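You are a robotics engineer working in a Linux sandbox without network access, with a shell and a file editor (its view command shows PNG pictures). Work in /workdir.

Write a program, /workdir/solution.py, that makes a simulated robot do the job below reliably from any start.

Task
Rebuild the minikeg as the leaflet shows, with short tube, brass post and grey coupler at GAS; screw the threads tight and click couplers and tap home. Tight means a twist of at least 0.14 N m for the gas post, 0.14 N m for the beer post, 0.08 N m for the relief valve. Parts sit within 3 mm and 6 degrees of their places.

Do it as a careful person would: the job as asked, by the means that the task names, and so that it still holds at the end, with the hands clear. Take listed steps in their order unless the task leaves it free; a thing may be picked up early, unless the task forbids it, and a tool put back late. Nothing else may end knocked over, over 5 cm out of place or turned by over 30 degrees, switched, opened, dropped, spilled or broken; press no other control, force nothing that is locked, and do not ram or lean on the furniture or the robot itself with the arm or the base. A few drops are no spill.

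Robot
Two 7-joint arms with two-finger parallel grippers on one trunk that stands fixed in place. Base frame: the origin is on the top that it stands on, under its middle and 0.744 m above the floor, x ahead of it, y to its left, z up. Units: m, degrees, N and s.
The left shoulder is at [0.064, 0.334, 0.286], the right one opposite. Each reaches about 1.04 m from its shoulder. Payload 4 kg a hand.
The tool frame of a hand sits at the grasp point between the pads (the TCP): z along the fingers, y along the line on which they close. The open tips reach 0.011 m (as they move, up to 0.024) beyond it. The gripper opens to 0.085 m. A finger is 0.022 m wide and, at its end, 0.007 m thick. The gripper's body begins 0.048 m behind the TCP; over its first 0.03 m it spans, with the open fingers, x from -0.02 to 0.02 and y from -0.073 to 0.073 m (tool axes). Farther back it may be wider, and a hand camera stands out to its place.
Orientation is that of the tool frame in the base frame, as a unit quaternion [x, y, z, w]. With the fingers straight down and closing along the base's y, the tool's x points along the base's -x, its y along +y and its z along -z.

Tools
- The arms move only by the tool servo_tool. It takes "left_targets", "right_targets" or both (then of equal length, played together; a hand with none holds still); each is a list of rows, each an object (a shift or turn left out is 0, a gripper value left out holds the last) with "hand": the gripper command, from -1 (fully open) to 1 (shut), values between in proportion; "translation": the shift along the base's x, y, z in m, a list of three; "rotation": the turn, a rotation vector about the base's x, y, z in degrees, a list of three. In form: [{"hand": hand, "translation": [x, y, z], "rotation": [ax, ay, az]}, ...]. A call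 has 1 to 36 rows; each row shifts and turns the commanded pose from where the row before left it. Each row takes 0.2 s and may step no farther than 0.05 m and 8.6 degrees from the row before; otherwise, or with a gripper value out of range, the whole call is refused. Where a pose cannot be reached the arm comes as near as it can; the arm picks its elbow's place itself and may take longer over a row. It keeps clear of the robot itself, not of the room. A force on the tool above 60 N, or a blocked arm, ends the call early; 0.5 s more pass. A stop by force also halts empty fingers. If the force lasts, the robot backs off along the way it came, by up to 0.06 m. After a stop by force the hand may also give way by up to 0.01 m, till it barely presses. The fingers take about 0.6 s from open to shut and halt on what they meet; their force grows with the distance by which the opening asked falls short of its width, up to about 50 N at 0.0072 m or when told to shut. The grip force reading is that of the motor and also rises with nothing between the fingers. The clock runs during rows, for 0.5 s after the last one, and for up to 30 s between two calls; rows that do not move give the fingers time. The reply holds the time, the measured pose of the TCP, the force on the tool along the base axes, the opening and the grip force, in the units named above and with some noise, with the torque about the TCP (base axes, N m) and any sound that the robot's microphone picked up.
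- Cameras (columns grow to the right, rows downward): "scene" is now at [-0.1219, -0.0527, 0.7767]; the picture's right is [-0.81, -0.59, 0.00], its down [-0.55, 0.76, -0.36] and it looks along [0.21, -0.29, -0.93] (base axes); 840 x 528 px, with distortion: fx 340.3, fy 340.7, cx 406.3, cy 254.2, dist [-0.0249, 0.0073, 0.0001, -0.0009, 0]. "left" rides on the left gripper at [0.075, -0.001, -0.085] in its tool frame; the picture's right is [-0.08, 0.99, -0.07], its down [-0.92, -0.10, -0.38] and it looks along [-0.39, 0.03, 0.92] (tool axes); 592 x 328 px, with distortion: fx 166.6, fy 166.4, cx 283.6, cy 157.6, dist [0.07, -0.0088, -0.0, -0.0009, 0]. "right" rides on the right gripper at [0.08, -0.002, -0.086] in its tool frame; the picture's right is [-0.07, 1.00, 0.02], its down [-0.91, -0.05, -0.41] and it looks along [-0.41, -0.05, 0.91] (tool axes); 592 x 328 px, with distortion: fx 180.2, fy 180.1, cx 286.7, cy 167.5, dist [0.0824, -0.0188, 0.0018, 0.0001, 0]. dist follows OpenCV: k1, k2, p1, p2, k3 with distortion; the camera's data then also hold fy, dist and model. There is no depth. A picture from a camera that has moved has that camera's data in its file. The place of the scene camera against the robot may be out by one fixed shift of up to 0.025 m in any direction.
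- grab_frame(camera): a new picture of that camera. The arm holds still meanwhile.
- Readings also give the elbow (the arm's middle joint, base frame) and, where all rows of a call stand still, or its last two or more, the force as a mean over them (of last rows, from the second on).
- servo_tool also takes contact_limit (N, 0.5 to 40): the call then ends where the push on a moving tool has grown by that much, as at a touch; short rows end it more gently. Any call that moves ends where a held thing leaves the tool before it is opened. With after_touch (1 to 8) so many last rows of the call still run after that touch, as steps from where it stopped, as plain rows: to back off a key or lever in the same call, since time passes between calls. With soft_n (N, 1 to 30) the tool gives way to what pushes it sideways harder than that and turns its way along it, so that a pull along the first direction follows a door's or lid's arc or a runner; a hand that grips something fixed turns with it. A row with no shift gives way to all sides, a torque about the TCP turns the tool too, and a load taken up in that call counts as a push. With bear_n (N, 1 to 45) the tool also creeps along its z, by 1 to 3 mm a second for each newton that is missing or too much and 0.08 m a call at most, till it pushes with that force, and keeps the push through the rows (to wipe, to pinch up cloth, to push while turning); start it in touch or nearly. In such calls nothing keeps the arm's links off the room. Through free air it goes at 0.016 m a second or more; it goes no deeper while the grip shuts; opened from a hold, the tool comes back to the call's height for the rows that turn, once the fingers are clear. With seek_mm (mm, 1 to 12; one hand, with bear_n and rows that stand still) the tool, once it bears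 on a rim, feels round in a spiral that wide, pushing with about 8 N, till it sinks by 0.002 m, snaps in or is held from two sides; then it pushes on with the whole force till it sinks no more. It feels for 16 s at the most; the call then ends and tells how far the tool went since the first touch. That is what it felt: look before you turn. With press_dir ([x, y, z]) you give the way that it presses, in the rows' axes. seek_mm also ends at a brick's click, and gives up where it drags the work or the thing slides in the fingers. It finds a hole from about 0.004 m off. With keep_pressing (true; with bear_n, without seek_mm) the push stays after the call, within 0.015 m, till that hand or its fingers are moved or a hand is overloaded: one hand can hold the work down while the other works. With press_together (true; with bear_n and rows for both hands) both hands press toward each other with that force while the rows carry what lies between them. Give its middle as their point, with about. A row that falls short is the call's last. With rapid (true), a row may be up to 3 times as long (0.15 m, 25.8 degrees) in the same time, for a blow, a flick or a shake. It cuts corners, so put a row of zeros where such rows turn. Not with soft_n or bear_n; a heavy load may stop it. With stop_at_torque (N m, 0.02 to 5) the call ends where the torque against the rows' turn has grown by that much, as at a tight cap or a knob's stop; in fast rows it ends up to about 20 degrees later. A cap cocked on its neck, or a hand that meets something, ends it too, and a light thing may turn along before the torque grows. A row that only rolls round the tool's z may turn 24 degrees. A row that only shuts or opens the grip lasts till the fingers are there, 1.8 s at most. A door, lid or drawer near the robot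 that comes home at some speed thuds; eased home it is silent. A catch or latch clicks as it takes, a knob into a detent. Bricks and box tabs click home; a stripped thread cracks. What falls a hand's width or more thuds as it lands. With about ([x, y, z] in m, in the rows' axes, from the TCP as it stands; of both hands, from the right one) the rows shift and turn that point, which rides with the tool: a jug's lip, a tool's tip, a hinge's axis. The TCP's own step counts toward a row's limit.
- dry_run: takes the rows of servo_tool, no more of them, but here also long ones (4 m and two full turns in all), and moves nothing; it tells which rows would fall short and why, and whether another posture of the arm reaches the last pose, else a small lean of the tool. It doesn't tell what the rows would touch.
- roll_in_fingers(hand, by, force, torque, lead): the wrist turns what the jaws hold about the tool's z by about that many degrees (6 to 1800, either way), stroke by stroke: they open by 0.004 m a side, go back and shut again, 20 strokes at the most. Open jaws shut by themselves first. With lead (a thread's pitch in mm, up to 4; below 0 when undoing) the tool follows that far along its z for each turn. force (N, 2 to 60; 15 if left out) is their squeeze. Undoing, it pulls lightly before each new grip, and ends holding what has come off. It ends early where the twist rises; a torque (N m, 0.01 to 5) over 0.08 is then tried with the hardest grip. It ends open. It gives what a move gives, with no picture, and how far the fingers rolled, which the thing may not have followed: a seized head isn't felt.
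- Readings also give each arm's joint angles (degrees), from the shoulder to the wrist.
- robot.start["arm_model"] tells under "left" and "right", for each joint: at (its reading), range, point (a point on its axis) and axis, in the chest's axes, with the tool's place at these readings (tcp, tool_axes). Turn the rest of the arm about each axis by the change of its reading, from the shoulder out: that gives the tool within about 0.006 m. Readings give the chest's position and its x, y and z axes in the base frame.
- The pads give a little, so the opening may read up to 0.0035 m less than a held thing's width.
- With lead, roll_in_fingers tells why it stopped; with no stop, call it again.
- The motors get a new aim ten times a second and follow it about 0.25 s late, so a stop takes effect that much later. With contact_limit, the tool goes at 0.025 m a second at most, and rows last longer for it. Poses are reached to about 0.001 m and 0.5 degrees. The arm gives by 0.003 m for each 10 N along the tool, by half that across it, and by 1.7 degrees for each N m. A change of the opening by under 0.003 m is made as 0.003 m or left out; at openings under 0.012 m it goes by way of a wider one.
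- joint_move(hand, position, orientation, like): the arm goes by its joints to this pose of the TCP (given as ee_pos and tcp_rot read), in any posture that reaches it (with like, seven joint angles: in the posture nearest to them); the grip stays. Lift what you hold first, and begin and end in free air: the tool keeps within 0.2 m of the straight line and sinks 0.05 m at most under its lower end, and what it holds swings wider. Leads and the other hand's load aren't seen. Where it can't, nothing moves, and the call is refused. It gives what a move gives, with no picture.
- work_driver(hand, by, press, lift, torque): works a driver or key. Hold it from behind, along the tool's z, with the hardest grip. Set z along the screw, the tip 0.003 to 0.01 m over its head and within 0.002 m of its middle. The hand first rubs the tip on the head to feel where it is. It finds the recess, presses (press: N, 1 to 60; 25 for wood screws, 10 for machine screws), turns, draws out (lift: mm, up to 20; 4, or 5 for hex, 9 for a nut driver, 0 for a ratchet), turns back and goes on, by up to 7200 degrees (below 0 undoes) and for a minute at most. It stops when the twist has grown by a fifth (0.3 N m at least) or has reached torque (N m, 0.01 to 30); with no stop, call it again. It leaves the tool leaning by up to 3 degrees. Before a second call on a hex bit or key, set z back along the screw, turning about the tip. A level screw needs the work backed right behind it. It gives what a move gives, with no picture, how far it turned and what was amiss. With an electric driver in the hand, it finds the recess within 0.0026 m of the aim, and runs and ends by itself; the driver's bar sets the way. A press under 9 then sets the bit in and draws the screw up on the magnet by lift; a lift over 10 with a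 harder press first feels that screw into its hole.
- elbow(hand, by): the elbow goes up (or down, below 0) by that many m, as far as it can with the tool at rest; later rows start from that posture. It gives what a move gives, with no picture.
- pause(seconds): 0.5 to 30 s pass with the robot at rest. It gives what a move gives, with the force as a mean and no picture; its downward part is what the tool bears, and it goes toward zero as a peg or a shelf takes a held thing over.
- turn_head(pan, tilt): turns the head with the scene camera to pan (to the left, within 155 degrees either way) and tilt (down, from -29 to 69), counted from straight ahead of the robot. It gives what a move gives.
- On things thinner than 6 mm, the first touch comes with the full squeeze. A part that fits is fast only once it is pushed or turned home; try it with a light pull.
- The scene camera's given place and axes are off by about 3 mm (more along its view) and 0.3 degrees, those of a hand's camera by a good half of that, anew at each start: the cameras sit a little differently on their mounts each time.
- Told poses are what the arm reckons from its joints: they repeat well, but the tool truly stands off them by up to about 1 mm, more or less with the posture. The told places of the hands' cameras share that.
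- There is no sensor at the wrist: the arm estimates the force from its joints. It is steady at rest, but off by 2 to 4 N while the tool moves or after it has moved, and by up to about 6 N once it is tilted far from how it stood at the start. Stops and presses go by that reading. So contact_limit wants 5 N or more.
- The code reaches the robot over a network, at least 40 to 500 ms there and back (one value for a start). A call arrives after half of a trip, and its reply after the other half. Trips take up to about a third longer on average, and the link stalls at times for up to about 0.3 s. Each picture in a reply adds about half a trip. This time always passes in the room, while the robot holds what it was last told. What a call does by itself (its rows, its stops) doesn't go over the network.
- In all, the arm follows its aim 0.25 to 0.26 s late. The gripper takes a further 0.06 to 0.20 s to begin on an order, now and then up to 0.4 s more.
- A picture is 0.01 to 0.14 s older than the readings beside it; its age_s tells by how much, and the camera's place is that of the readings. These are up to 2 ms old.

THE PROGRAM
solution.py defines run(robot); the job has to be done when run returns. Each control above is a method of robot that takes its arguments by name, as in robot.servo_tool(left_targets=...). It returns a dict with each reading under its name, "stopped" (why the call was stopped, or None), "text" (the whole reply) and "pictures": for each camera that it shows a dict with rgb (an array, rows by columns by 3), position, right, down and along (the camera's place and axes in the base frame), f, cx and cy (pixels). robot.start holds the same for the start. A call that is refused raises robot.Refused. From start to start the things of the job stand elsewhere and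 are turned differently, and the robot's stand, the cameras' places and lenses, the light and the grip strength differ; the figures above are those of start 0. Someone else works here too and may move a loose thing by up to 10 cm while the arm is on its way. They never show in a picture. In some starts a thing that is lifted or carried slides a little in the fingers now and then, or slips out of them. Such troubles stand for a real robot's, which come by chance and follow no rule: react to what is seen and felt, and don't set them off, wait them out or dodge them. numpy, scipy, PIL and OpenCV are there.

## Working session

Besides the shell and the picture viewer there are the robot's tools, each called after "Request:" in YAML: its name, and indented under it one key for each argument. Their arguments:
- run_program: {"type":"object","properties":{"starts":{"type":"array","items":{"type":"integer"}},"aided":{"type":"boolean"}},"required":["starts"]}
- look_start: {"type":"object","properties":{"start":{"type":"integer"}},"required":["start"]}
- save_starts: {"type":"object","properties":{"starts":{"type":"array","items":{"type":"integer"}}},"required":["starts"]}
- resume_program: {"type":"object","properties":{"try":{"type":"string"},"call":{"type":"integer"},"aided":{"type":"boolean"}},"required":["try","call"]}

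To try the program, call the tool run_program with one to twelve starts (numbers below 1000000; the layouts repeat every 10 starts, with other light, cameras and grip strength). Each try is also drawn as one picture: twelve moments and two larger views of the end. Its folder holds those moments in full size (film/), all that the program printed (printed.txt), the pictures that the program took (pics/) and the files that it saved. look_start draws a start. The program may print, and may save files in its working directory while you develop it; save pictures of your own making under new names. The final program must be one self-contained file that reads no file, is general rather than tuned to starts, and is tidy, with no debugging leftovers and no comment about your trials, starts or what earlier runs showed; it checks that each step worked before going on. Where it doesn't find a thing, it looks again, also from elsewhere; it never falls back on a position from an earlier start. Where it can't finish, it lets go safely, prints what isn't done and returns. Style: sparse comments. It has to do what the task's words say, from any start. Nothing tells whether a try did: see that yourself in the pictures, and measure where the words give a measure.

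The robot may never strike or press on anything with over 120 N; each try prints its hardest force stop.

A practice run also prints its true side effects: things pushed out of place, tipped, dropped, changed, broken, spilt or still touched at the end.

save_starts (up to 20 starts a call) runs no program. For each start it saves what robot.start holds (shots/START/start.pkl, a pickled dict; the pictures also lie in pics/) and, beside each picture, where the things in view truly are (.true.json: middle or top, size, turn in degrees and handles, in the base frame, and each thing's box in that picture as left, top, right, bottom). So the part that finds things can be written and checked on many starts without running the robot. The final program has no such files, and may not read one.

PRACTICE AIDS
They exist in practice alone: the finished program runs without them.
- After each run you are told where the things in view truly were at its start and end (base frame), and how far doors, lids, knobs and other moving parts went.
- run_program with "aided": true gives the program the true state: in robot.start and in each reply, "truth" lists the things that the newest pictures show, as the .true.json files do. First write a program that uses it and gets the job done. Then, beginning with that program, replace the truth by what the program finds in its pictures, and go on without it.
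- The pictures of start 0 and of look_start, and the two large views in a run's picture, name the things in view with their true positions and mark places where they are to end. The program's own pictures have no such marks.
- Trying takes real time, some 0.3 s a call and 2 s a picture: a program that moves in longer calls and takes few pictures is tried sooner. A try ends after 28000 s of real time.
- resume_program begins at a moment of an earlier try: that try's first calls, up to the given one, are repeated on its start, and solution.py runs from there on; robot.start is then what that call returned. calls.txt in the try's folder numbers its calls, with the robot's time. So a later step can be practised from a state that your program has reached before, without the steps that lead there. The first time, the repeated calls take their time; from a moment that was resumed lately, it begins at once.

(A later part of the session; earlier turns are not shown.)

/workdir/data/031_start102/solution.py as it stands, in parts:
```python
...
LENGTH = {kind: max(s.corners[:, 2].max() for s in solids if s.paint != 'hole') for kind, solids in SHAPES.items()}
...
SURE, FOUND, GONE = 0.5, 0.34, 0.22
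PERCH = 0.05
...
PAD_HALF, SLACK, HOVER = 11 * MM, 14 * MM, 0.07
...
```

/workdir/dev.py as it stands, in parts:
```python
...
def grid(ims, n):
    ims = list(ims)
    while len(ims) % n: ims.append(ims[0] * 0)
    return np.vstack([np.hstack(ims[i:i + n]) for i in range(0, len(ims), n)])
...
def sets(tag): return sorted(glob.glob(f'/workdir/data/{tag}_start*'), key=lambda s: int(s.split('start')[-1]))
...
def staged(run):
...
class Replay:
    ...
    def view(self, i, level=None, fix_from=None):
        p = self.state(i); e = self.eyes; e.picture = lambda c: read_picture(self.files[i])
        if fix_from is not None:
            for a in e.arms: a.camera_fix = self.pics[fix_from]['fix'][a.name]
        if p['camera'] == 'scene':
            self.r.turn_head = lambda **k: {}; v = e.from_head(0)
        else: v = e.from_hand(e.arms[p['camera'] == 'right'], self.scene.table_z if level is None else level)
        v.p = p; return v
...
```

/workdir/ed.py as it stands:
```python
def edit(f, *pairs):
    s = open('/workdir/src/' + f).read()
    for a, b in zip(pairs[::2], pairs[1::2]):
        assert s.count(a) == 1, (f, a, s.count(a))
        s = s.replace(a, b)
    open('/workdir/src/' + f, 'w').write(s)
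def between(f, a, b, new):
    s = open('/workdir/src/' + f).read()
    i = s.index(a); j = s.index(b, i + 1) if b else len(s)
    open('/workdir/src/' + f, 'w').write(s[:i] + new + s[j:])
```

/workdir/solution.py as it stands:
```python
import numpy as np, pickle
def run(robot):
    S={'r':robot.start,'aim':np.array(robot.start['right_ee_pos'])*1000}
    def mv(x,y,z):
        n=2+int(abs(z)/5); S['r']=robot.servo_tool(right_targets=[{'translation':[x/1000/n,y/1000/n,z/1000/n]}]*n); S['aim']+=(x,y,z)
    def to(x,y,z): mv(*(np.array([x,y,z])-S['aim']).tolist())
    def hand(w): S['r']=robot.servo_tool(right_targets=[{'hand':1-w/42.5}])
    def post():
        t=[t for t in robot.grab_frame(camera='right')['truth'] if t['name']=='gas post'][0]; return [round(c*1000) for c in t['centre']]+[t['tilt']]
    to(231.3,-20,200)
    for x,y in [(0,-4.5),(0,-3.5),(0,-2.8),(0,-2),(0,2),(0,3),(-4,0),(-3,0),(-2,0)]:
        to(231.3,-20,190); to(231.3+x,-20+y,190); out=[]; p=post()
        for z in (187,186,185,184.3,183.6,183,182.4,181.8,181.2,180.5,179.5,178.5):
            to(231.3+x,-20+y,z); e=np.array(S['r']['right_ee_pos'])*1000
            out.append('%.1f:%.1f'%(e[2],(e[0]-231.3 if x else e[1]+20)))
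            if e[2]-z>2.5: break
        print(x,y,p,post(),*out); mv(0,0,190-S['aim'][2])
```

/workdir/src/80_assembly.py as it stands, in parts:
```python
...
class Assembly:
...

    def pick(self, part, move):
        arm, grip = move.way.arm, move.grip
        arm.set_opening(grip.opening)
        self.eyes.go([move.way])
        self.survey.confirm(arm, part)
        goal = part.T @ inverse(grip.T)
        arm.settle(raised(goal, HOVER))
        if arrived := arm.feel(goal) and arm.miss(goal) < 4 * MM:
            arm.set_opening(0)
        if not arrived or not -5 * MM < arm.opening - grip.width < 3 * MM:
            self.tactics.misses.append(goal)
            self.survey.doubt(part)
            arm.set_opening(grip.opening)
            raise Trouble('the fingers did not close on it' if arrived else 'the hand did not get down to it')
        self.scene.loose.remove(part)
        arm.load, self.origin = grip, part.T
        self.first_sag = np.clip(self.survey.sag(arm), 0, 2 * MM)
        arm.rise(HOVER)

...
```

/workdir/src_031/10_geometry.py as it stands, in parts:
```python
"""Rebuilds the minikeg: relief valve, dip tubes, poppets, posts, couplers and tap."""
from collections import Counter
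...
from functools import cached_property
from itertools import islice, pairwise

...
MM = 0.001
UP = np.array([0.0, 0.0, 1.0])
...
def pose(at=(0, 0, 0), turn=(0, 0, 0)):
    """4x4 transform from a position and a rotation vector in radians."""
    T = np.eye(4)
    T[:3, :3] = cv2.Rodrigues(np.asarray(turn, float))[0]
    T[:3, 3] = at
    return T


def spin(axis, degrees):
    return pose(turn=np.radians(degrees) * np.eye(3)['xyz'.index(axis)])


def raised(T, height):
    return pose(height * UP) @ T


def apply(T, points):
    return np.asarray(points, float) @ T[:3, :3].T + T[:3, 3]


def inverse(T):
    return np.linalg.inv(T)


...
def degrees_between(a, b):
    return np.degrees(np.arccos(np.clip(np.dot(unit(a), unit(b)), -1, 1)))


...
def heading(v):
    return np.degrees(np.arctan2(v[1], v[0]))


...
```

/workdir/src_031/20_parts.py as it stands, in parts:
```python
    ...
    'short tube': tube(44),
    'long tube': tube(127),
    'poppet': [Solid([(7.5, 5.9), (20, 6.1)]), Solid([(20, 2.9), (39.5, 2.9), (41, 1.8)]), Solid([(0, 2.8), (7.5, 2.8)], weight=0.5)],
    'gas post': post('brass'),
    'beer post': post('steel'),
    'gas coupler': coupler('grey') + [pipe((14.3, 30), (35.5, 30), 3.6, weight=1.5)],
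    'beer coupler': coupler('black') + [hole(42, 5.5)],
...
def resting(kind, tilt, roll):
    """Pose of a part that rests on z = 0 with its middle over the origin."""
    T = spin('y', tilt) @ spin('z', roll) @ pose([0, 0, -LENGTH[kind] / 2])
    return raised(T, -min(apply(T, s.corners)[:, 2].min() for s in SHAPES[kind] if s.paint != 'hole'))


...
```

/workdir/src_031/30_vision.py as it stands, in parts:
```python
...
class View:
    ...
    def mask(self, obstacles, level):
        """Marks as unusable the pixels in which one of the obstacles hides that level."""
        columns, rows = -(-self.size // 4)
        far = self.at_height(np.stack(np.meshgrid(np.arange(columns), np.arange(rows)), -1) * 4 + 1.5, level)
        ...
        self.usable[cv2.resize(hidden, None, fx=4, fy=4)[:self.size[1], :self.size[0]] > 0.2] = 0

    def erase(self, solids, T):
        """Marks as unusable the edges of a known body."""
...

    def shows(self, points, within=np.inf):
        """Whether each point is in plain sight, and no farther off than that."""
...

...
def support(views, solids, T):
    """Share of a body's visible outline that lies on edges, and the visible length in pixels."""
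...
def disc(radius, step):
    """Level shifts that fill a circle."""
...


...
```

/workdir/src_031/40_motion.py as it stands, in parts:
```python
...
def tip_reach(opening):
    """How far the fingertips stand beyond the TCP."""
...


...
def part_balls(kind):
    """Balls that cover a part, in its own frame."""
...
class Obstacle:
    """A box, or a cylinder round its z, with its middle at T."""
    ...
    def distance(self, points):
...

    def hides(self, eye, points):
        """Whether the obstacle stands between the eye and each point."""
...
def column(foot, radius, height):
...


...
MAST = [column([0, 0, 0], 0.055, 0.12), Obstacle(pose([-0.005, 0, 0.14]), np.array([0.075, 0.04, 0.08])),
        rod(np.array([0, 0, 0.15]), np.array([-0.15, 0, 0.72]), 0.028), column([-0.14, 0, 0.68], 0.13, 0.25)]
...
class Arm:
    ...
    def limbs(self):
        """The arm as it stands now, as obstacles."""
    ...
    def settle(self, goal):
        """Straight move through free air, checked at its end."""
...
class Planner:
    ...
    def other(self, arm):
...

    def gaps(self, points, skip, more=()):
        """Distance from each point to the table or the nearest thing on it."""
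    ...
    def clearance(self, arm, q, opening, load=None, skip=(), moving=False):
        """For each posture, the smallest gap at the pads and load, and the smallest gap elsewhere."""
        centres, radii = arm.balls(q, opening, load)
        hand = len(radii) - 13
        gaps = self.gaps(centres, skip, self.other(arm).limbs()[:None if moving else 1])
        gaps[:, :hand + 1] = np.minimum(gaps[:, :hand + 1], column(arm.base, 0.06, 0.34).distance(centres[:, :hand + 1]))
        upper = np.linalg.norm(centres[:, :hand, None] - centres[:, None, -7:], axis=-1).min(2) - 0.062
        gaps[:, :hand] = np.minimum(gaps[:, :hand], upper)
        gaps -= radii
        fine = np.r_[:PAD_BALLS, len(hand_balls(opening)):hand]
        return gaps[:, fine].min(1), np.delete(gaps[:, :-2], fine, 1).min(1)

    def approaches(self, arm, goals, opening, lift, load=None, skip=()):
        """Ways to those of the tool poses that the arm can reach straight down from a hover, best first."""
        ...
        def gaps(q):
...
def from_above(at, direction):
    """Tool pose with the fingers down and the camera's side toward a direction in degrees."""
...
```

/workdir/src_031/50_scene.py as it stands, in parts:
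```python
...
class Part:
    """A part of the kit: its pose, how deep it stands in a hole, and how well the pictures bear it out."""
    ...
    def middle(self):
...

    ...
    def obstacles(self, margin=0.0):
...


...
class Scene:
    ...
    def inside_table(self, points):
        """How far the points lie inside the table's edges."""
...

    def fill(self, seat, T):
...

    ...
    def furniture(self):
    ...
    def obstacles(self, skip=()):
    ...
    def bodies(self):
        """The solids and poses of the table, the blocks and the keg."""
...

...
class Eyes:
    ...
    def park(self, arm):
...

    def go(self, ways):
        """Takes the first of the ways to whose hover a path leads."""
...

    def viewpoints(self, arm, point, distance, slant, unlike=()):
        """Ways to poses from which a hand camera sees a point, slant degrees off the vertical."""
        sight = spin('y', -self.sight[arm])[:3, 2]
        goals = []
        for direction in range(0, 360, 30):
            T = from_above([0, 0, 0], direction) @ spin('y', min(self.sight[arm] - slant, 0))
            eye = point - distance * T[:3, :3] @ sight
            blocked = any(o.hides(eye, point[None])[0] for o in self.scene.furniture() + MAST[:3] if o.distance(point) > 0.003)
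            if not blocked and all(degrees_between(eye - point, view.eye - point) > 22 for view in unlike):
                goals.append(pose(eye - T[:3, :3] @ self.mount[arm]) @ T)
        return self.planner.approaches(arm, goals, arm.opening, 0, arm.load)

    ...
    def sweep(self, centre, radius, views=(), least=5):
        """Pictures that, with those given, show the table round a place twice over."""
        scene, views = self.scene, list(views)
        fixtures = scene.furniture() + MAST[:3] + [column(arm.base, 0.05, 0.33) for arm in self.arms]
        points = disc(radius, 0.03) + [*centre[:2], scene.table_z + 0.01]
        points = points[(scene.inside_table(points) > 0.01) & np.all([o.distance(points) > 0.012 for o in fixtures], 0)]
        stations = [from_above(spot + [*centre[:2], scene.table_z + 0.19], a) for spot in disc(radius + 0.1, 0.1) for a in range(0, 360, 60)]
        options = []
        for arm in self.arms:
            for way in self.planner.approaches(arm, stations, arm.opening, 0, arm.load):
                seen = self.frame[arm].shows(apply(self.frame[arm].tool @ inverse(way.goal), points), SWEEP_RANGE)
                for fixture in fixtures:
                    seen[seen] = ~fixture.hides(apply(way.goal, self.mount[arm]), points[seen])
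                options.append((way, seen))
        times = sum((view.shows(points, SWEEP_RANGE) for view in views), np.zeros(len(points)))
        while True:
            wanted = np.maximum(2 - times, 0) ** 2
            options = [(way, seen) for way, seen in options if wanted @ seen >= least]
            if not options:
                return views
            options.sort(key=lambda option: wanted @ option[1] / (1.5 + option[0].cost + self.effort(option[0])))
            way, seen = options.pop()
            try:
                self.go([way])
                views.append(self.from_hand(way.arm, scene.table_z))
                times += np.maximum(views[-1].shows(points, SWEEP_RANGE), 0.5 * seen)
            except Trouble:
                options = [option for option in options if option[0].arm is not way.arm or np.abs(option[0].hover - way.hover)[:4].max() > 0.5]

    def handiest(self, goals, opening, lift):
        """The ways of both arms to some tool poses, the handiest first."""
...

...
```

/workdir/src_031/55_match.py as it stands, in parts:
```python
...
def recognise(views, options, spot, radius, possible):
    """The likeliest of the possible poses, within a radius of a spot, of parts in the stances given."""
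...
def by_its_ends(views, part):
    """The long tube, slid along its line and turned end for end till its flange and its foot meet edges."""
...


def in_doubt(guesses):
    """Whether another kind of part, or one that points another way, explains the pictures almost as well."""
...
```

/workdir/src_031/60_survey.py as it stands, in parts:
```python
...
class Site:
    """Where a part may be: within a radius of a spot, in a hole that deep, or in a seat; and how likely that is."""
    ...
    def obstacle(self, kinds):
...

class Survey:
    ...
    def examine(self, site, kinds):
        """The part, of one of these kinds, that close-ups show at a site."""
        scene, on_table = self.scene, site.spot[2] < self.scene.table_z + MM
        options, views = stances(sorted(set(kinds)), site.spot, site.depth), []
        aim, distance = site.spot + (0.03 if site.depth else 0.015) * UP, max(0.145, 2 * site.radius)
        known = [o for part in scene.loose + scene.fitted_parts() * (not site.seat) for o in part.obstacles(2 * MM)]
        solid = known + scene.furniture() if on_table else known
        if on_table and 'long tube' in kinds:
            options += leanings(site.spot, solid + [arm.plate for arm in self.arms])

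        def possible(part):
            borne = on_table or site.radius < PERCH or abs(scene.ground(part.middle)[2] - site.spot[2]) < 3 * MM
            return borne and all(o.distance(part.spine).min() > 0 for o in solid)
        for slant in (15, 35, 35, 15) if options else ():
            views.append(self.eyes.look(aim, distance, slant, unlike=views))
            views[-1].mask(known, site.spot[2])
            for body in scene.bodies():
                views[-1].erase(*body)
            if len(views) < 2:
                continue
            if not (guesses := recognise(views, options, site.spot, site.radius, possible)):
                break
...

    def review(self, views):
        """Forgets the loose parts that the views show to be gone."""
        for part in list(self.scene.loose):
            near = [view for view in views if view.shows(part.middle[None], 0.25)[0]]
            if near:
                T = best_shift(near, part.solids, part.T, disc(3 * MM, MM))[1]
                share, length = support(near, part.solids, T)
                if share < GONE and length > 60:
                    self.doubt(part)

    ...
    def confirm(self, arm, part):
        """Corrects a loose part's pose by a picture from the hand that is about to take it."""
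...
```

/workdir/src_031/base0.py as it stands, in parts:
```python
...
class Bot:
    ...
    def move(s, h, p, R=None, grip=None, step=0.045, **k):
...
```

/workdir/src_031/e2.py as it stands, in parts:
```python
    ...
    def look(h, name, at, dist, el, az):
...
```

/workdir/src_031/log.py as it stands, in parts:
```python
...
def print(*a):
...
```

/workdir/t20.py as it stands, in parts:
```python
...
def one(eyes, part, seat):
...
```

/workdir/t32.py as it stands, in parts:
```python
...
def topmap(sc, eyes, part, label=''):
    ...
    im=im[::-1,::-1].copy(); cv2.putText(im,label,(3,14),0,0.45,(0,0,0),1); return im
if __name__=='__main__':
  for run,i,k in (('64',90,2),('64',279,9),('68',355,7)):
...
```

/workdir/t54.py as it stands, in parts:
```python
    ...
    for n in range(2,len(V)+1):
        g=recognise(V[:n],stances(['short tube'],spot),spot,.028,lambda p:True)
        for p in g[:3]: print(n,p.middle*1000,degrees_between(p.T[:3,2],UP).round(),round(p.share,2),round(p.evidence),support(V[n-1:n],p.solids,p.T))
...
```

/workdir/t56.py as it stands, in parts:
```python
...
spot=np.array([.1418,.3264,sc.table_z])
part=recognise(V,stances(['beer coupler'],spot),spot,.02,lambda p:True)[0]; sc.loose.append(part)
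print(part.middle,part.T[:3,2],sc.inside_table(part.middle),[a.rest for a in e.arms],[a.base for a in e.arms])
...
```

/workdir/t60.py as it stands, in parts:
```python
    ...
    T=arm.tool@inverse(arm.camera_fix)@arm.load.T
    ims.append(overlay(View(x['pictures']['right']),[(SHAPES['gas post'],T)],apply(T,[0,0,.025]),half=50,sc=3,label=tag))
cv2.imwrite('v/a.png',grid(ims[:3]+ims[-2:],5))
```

```bash
cd /workdir; cat > t61.py <<'EOF'
from dev import *
for run in sets('016'):
    r,e=staged(run); sc=e.scene; out=[]
    for p in sc.loose:
        if p.buried: continue
        b=part_balls(p.kind); c=apply(p.T,b[:,:3])
        G={'blk':sc.blocks,'leaf':sc.furniture()[2:4],'keg':sc.furniture()[4:],'base':[a.plate for a in e.arms],'mast':MAST[:1],'part':[o for q in sc.loose if q is not p for o in q.obstacles()]}
        d={k:min((o.distance(c)-b[:,3]).min() for o in O) for k,O in G.items()}; d['edge']=(sc.inside_table(c)-b[:,3]).min()
        out+=[f'{k}{v*100:.1f}' for k,v in d.items() if v<.06]
    print(run[-2:],*sorted(out),'| base-furn',[round(100*min(o.distance(s+.01*UP) for s in [a.base for a in e.arms]+[np.zeros(3)])) for o in sc.furniture()], [(np.array(r.start[h+'_ee_pos'])*100).round() for h in ('left','right')])
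EOF
python3 t61.py
```

```text
30 blk4.1 blk5.6 blk5.9 edge5.2 edge5.8 keg4.6 part3.2 part3.8 part4.0 | base-furn [25, 13, 11, 18, 8] [array([46., -2., 40.]), array([ 41., -63.,  31.])]
31 base0.7 edge3.8 edge6.0 keg6.0 part2.8 part3.2 part5.3 | base-furn [15, 14, 11, 22, 16] [array([54., -5., 31.]), array([ 45., -52.,  36.])]
32 part3.4 part3.5 part3.8 part4.9 part5.6 | base-furn [24, 9, 6, 16, 14] [array([46., -2., 38.]), array([ 37., -55.,  35.])]
33 base0.0 base2.1 base3.9 base5.7 blk0.5 blk3.0 blk4.9 edge2.3 edge4.9 keg5.7 mast3.1 part3.5 part3.5 | base-furn [17, 12, 32, 43, 14] [array([46., -7., 37.]), array([ 34., -53.,  40.])]
34 base5.0 blk1.1 blk5.9 edge2.9 edge5.8 leaf2.4 part4.0 part4.7 part5.0 | base-furn [22, 18, 14, 16, 13] [array([46., -2., 38.]), array([ 40., -50.,  35.])]
35 edge1.9 edge3.4 edge5.7 keg5.1 part4.1 part4.2 | base-furn [13, 11, 9, 21, 11] [array([45., -9., 31.]), array([ 36., -51.,  35.])]
36 blk3.8 blk4.1 edge5.7 keg3.6 part2.0 part2.1 part4.0 | base-furn [22, 15, 8, 14, 9] [array([45., -7., 37.]), array([ 39., -56.,  39.])]
37 edge1.9 leaf5.6 part1.4 part1.5 part3.7 | base-furn [21, 14, 8, 14, 11] [array([54., -1., 31.]), array([ 17., -66.,  34.])]
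38 blk3.8 blk4.0 edge5.4 edge6.0 leaf3.9 part3.1 part3.1 part4.1 | base-furn [24, 19, 8, 7, 14] [array([54., -1., 30.]), array([ 44., -53.,  37.])]
39 blk3.9 blk6.0 edge3.7 edge4.6 leaf2.0 part3.4 part3.6 part5.3 part5.4 | base-furn [27, 16, 11, 11, 15] [array([54., -2., 33.]), array([ 40., -48.,  40.])]
```

```bash
cd /workdir; cat > t62.py <<'EOF'
from t32 import *
RUNS=sets('016')
def synth(seed):
    rng=np.random.default_rng(seed); U=rng.uniform
    r,e,rec=sim(RUNS[seed%10]); sc=e.scene
    while True:
        B=pose([U(-.33,-.28),U(-.15,.15),0])@spin('z',U(-6,6)) if seed%4==3 else pose([U(.06,.16),U(-.33,-.17),0])@spin('z',180+U(-6,6))
        sc.table_z=U(-.006,0); F=pose([0,0,sc.table_z])@inverse(B); sc.table=F if F[0,0]>0 else F@spin('z',180)
        at=lambda x,y,t:F@pose([x,y,0])@spin('z',t)
        sc.keg=at(U(-.25,-.09),U(-.05,.05),U(0,360)); sc.leaflet=at(U(0,.12),U(.19,.39),180+U(-8,8))
        hl=np.array([.095,.01,.03]) if U()<.2 else np.array([.095,.03,.01]); hh=np.array([.095,.03,.02])
        sc.blocks=[Obstacle(raised(at(U(-.16,-.04),U(.22,.35),U(-150,-30)),hl[2]),hl),Obstacle(raised(at(U(-.16,-.04),U(-.34,-.2),U(-135,-45)),.02),hh)]
        sc.loose=[]; feet=[a.base for a in e.arms]+[np.zeros(3)]; Fu=sc.furniture()
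        if min(o.distance(s+.01*UP)-m for s in feet for o,m in zip(Fu,(.08,.08,.06,.07,.08)))<0 or sc.inside_table(np.array(feet)).min()<.03: continue
        if min(o.distance(apply(b.T,[[x,y,0] for x in (-.095,0,.095) for y in (-.03,.03)])).min() for b in sc.blocks for o in Fu[2:])<.015: continue
        break
    for kind,x in zip(['long tube','poppet','tap'],(-.062,0,.062)):
        sink=min(SINKS[kind],.036); sc.loose.append(Part(kind,pose(apply(sc.blocks[1].T,[x,0,.02-sink]))@spin('z',heading(sc.blocks[1].T[:3,0])+90+U(-40,40)),sink))
    for kind in ['short tube','poppet','gas post','beer post','gas coupler','beer coupler','relief valve']:
        side=-1 if kind in POSTS+('beer coupler',) and U()<.65 else 1
        while True:
            stand=kind in('short tube','poppet') and U()<.92; R=[x for x in RESTS[kind] if (x[0]==0 if stand else 60<x[0]<120)]; tilt,roll,_=R[rng.integers(len(R))]
            x,y=(U(-.35,-.12),side*U(.08,.44)) if U()<.75 else (U(-.35,.08),side*U(0,.46))
            p=Part(kind,at(x,y,U(0,360))@resting(kind,tilt,roll)); b=part_balls(kind); c=apply(p.T,b[:,:3])
            G=[(sc.blocks,.005),(Fu[2:4],.02),(Fu[4:],.035),([a.plate for a in e.arms],0),(MAST[:1],.01),([o for q in sc.loose for o in q.obstacles()],.014)]
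            if all((o.distance(c)-b[:,3]).min()>m for O,m in G for o in O) and (sc.inside_table(c)-b[:,3]).min()>.019: break
        sc.loose.append(p)
    return r,e
def survey_test(e):
    sc=e.scene; loose,blocks,leaflet=sc.loose,sc.blocks,sc.leaflet; sc.loose,sc.blocks,sc.leaflet=[],[],None; out=[]
    behind=Obstacle(pose([-0.7,0,0]),np.array([0.5,2,2])); sc.unknown=[behind,column([0,0,0],2,0.26)]
    for a in e.arms: e.park(a)
    sc.unknown=[behind]+[Obstacle(pose(sc.keg[:3,3])@spin('z',t)@pose([1.2,0,0]),np.array([1,2,0.28])) for t in range(0,360,90)]; V=[]
    for a in e.arms:
        taken=[]
        for slant in (15,15,35,35):
            with suppress(Trouble): taken.append(e.look(sc.keg[:3,3]+.16*UP,.18,slant,[a],taken))
        V+=taken
        if len(taken)<4: out.append(f'cal {a.name} {len(taken)}')
    sc.leaflet=leaflet; sc.unknown=[column([0,0,sc.table_z],2,.135)]; V=e.sweep(sc.keg[:3,3],.53,V,12); sc.blocks=blocks
    for v in V: v.mask(sc.furniture(),sc.table_z)
    kinds=[p.kind for p in loose if not p.buried]; sc.loose=[p for p in loose if p.buried]
    for p in loose:
        if p.buried: continue
        n=sum(v.shows(np.array([[*p.middle[:2],sc.table_z+.015]]),.42)[0] for v in V); spot=np.array([*p.middle[:2],sc.table_z]); W=[]
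        sc.unknown=[Site(np.array([*q.middle[:2],sc.table_z]),.028,1).obstacle(kinds) for q in loose if q not in sc.loose]
        with suppress(Trouble):
            for slant in (15,35): W.append(e.look(spot+.015*UP,.145,slant,unlike=W))
        d=[round(100*np.linalg.norm(v.eye-spot-.015*UP))*(1 if v.shows(p.spine).all() else -1) for v in W]; sc.loose.append(p)
        if n<3 or len(d)<2 or max(d)>26 or min(d)<0: out.append(f'{p.kind} n{n} {d}')
    sc.unknown=[]; return out
if __name__=='__main__':
    ims=[]
    for seed in eval(sys.argv[1]):
        r,e=synth(seed); t0=time.time(); sc=e.scene; out=survey_test(e) if 's' in sys.argv[2] else []
        if 's' not in sys.argv[2]:
            for a in e.arms: e.park(a)
        for seat in STEPS if 'p' in sys.argv[2] else ():
            q=[p for p in sc.loose if p.kind==seat.kind][0]; q0=replace(q); line=one(e,q,seat).replace('^','')
            if 'NO' in line or 'LOOP' in line: ims.append(topmap(sc,e,q0,f'{seed} '+line[:30])); cv2.imwrite(f'v/m{sys.argv[3]}.png',grid(ims,5))
            if 'NO' in line or 'LOOP' in line or ' S' in line or len(line.split())>4: out.append(line)
            sc.fill(seat,seat.at(sc,seat.home))
            if seat.kind in SPOUTED:
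                holds=[from_above(SPOUT,side)@spin('y',lean)@pose((5*MM-tip_reach(SPOUT_WIDTH))*UP) for side in (0,180) for lean in (0,15,-15,30,-30)]
                if not e.handiest(seat.at(sc,seat.home)@holds,0.04,0.06): out.append('NOPINCH '+seat.kind)
        print(seed,' | '.join(out),round(time.time()-t0),flush=True)
EOF
export OMP_NUM_THREADS=1; (timeout 570 python3 t62.py "range(0,10)" sp 0 > o0.txt 2>&1 & timeout 570 python3 t62.py "range(10,20)" sp 1 > o1.txt 2>&1; wait); cat o0.txt o1.txt | cut -c1-400
```

```text
0 cal left 3 | gas coupler n2 [14, 14] 36
1 poppet n2 [18, 18] 30
2  37
3 poppet n4 [-23, 22] 44
4  27
5  27
6 cal left 3 31
7  40
8  30
9  28
10  33
11 short tube n2 [14, 15] | poppet n2 [14, 14] | relief valve n1 [30, 29] | relief: Sl8v l60 r0/120 51
12 beer post n2 [15, 14] | relief valve n2 [15, 15] 26
13 cal left 2 | gas post n2 [22, -22] 29
14 cal left 3 31
15 beerco: Sr10v r124 r54 r0 72
16 short tube n5 [14, -15] 25
17  31
18  28
19 gas post n2 [15, 18] | relief valve n2 [22, 22] | relief: Sr15v r60 l0/120 45
```

```bash
cd /workdir; cat > e.py <<'EOF'
from ed import *
between('50_scene.py', "    def viewpoints(", "            with suppress(Trouble):\n                way = self.go(sorted(ways, key=lambda w: w.cost + 0.7",
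'''    def fixtures(self):
        return self.scene.furniture() + MAST[:3] + [column(arm.base, 0.05, 0.33) for arm in self.arms]

    def viewpoints(self, arm, point, distance, slant, unlike, fussy):
        """Ways to poses from which a hand camera sees a point, slant degrees off the vertical.
        Unless fussy, the point may lie to one side in the picture, and the view may be more like the others."""
        goals, around = [], point + disc(0.021, 0.02)
        screens = [o for o in self.fixtures() if o.distance(point) > 0.003]
        for direction, aside in product(range(0, 360, 30), (0,) if fussy else (0, -22, 22)):
            T = from_above([0, 0, 0], direction) @ spin('y', min(self.sight[arm] - slant, 0))
            eye = point - distance * (T @ spin('y', -self.sight[arm]) @ spin('x', aside))[:3, 2]
            blocked = any((o.hides(eye, around) & (o.distance(around) >= min(o.distance(point), 0.02))).any() for o in screens)
            if not blocked and all(degrees_between(eye - point, view.eye - point) > (22 if fussy else 12) for view in unlike):
                goals.append(pose(eye - T[:3, :3] @ self.mount[arm]) @ T)
        return self.planner.approaches(arm, goals, arm.opening, 0, arm.load)

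    def look(self, point, distance, slant, arms=None, unlike=()):
        """A picture of a point from about that distance, unlike the views given."""
        point = np.asarray(point, float)
        tiers = (0, slant), (0.035, slant), (0.035, 15), (0.04, 25), (0.08, 25), (0.08, 40), (0.15, 25), (0.15, 45), (0.25, 45)
        for farther, angle in tiers:
            ways = [w for arm in arms or self.arms for w in self.viewpoints(arm, point, distance + farther, angle, unlike, farther < 0.04)]
''')
edit('50_scene.py', """        fixtures = scene.furniture() + MAST[:3] + [column(arm.base, 0.05, 0.33) for arm in self.arms]
""", "", "        scene, views = self.scene, list(views)\n", "        scene, views, fixtures = self.scene, list(views), self.fixtures()\n")
edit('10_geometry.py', "islice, pairwise", "islice, pairwise, product")
between('60_survey.py', "        for slant in (15, 35, 35, 15) if options else ():", "    def review(",
'''        found = None
        for slant in (15, 35, 35, 15) if options else ():
            try:
                views.append(self.eyes.look(aim, distance, slant, unlike=views))
            except Trouble:
                break
            views[-1].mask(known, site.spot[2])
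            for body in scene.bodies():
                views[-1].erase(*body)
            if len(views) < 2:
                continue
            if not (guesses := recognise(views, options, site.spot, site.radius, possible)):
                return None
            best = guesses[0]
            latest, length = support(views[-1:], best.solids, best.T)
            share = min(best.share, latest + 0.1 if length > 20 else SURE)
            found = best if share > FOUND and best.evidence > 35 else None
            if share < GONE or found and share > SURE and not best.sprawls and not in_doubt(guesses):
                break
            if best.sprawls or site.radius > PERCH:
                aim, distance = best.middle + 5 * MM * UP, max(0.145, 1.5 * LENGTH[best.kind])
        return by_its_ends(views, found) if found and found.sprawls else found

''')
edit('60_survey.py',
"""        if on_table and 'long tube' in kinds:
""", """        if site.seat:
            options = [(part, period) for part, period in options if part.kind == site.seat.kind and part.T[2, 2] > 0.9]
        elif on_table and 'long tube' in kinds:
""")
edit('80_assembly.py',
"""        self.eyes.go([move.way])
        self.survey.confirm(arm, part)
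        goal = part.T @ inverse(grip.T)
        arm.settle(raised(goal, HOVER))
""", """        self.tactics.misses.append(move.way.goal)
        self.eyes.go([move.way])
        self.survey.confirm(arm, part)
        goal = part.T @ inverse(grip.T)
        arm.settle(raised(goal, HOVER))
""",
"""            self.tactics.misses.append(goal)
""", "",
"""        self.scene.loose.remove(part)
        arm.load, self.origin""", """        self.tactics.misses.pop()
        self.scene.loose.remove(part)
        arm.load, self.origin""",
"""    def pick(self, part, move):
""", """    def pick(self, part, move):
        \"\"\"Takes a part up; the grip counts as missed until the fingers have closed on it.\"\"\"
""")
edit('40_motion.py', """        gaps = self.gaps(centres, skip, self.other(arm).limbs()[:None if moving else 1])
""", """        gaps = self.gaps(centres, skip, [column(self.other(arm).base, 0.055, 0.33)] + self.other(arm).limbs()[1:] * moving)
""")
EOF
python3 e.py; ./mk.sh; grep -n "def disc" -A8 src/30_vision.py; export OMP_NUM_THREADS=1; (timeout 570 python3 t62.py "[3,11,13,16,19]+list(range(20,28))" sp 0 > o0.txt 2>&1 & timeout 570 python3 t62.py "range(28,42)" sp 1 > o1.txt 2>&1; wait); cat o0.txt o1.txt | cut -c1-400
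```

```text
2369 solution.py
197:def disc(radius, step):
198-    """Level shifts that fill a circle."""
199-    line = np.arange(-(radius // step), radius // step + 1) * step
200-    shifts = np.stack(np.meshgrid(line, line, [0.0]), -1).reshape(-1, 3)
201-    return shifts[np.linalg.norm(shifts, axis=1) <= radius]
202-
203-
204-def colour(views, solids, T, paint):
205-    """Median colour of what the views show of a body's solids of that paint."""
3  42
11 short tube n2 [14, 14] | poppet n2 [14, 15] | relief valve n1 [19, 19] | relief: Sl9v r75! r60 r0/120 88
13  38
16 short tube n4 [15, -15] 28
19 gas post n2 [15, 18] | relief valve n2 [19, 18] | relief: Sr15v r60 l0/120 | shortt: r75 NO CLEAR PATH 53
20  27
21  24
22  28
23 gas post n2 [18, 14] | shortt: r15 NO CLEAR PATH | longtu: r0 NO CLEAR PATH | poppet: l0 NO WAY TO REST THE RIGHT ARM | poppet: l30 NO WAY TO REST THE RIGHT ARM | gaspos: l50 NO WAY TO REST THE RIGHT ARM | beerpo: r60! NO CLEAR PATH 44
24 relief valve n2 [14, 15] 35
25  24
26 short tube n2 [18, 14] 31
27 relief valve n1 [18, 19] | relief: Sl3v r120! l60 r0/120 64
28 beer post n2 [14, 15] | gas coupler n2 [14, 15] 32
29  23
30  30
31 short tube n3 [23, -23] | beer coupler n4 [-19, 14] | shortt: Sl5v r45 44
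32 short tube n2 [14, 14] 30
33 poppet n3 [14, -14] 30
34 gaspos: r110 r110 r110 r110 r110 r110 r110 LOOP 48
35 gas post n2 [19, 14] | relief: Sr16v r80 r50 r0/120 50
36  29
37 gas post n2 [15, 15] 31
38 relief valve n2 [15, 15] 29
39 beer post n2 [18, 18] 28
40 poppet n4 [14, -14] 38
41 gas post n2 [14, 14] 28
```

```bash
cd /workdir && ls && wc -l src/*.py solution.py
```

```text
__pycache__
calls.py
camfix.pkl
crop.py
data
dev.py
e.py
ed.py
fits.pkl
fits0.pkl
fits1.pkl
headfix.pkl
lying.pkl
lying_sets.pkl
mk.sh
o0.txt
o1.txt
o2.txt
p1.py
pics
runs
shots
slides.py
slips.py
solution.py
src
src_019
src_024
src_025
src_026
src_027
src_028
src_029
src_031
start0
sunk.pkl
t1.py
t10.py
t11.py
t12.py
t13.py
t14.py
t15.py
t16.py
t17.py
t18.py
t19.py
t2.py
t20.py
t21.py
t22.py
t23.py
t24.py
t25.py
t26.py
t27.py
t28.py
t29.py
t3.py
t30.py
t31.py
t32.py
t33.py
t34.py
t35.py
t36.py
t37.py
t38.py
t39.py
t4.py
t40.py
t41.py
t42.pkl
t42.py
t43.py
t44.py
t45.py
t46.py
t47.py
t48.py
t49.py
t5.py
t50.py
t51.py
t52.py
t53.py
t54.py
t55.py
t56.py
t57.py
t58.py
t59.py
t6.py
t60.py
t61.py
t62.py
t7.py
t8.py
t9.py
track.py
tubes.pkl
v
   168 src/10_geometry.py
    92 src/20_parts.py
   217 src/30_vision.py
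   453 src/40_motion.py
   258 src/50_scene.py
    95 src/55_match.py
   172 src/56_room.py
   367 src/60_survey.py
   290 src/70_handling.py
   239 src/80_assembly.py
    18 src/90_run.py
    67 src/base0.py
    88 src/drop.py
    12 src/e1.py
    26 src/e2.py
    27 src/e3.py
    39 src/e4.py
    26 src/e5.py
    51 src/kin0.py
   105 src/log.py
    31 src/rec.py
   104 src/x0.py
    23 src/x1.py
    20 src/x2.py
  2369 solution.py
  5357 total
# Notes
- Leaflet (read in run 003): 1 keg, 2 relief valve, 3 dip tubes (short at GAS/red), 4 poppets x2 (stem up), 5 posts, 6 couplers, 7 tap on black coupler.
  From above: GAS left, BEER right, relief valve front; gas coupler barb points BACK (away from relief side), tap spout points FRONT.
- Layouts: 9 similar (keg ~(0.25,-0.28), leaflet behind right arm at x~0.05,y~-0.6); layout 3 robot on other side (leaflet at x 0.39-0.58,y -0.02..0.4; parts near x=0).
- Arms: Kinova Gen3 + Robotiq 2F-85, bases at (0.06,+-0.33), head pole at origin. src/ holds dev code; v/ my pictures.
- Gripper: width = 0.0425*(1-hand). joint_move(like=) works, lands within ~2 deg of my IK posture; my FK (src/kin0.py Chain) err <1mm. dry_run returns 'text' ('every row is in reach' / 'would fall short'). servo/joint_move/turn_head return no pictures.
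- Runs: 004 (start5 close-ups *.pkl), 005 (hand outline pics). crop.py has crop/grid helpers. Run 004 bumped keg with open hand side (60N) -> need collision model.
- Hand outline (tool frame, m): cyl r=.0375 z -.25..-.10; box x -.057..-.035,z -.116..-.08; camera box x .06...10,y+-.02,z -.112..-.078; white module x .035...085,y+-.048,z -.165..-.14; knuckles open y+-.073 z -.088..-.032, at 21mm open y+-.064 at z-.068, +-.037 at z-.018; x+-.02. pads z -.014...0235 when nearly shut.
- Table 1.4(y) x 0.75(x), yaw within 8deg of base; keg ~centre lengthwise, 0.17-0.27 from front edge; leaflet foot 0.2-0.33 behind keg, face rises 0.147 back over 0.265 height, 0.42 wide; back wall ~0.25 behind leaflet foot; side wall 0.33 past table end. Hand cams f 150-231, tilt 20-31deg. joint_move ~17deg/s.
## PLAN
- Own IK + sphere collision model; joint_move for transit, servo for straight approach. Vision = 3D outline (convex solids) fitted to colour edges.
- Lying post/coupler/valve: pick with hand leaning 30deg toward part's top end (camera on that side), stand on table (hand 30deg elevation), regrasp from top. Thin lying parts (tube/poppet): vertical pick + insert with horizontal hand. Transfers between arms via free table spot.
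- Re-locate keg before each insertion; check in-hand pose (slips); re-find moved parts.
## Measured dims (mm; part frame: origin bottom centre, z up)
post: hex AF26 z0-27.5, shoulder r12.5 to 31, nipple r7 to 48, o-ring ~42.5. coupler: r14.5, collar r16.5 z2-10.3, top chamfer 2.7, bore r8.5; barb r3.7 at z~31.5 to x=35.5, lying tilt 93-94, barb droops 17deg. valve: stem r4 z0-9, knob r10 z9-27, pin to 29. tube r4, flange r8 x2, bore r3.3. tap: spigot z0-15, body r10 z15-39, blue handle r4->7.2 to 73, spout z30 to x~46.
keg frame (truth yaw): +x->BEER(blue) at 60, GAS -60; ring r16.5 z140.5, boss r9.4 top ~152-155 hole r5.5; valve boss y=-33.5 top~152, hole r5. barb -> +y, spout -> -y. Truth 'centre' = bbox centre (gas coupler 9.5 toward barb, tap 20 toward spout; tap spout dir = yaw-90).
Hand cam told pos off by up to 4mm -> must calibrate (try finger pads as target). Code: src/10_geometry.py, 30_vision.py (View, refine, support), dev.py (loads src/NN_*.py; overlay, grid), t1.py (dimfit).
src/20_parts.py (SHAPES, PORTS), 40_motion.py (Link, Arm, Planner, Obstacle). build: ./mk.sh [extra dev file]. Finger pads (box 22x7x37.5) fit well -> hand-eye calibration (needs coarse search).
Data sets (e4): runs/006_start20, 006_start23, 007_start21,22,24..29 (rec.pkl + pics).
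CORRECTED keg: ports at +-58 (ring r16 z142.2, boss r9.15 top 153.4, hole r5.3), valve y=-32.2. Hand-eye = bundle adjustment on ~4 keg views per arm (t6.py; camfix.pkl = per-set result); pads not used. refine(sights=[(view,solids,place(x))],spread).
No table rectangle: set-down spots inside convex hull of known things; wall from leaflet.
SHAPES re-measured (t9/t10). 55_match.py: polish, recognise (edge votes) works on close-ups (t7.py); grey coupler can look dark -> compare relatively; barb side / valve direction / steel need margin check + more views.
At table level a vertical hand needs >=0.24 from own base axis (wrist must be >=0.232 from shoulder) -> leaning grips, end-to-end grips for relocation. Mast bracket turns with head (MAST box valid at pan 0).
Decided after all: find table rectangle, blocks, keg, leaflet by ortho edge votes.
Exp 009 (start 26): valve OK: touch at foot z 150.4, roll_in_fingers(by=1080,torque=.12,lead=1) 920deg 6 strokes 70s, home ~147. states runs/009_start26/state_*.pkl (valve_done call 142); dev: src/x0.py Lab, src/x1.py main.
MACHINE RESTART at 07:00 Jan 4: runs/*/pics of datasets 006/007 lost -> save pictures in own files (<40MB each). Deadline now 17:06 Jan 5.
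Exp 010: tubes (flange grip, drop 5mm) and poppets (stem grip) went in fine; tube middles keg z 134 / 93, poppet middle 170 (foot ~149, touch force at 148.6). Replay on resume is NOT exact (valve was lost in replay).
Exp 011: posts touch at foot 149; roll_in_fingers has ~60 s limit -> stopped None means NOT tight, call again. state runs/011_start26/'state_beer post_in.pkl' call 425.
```

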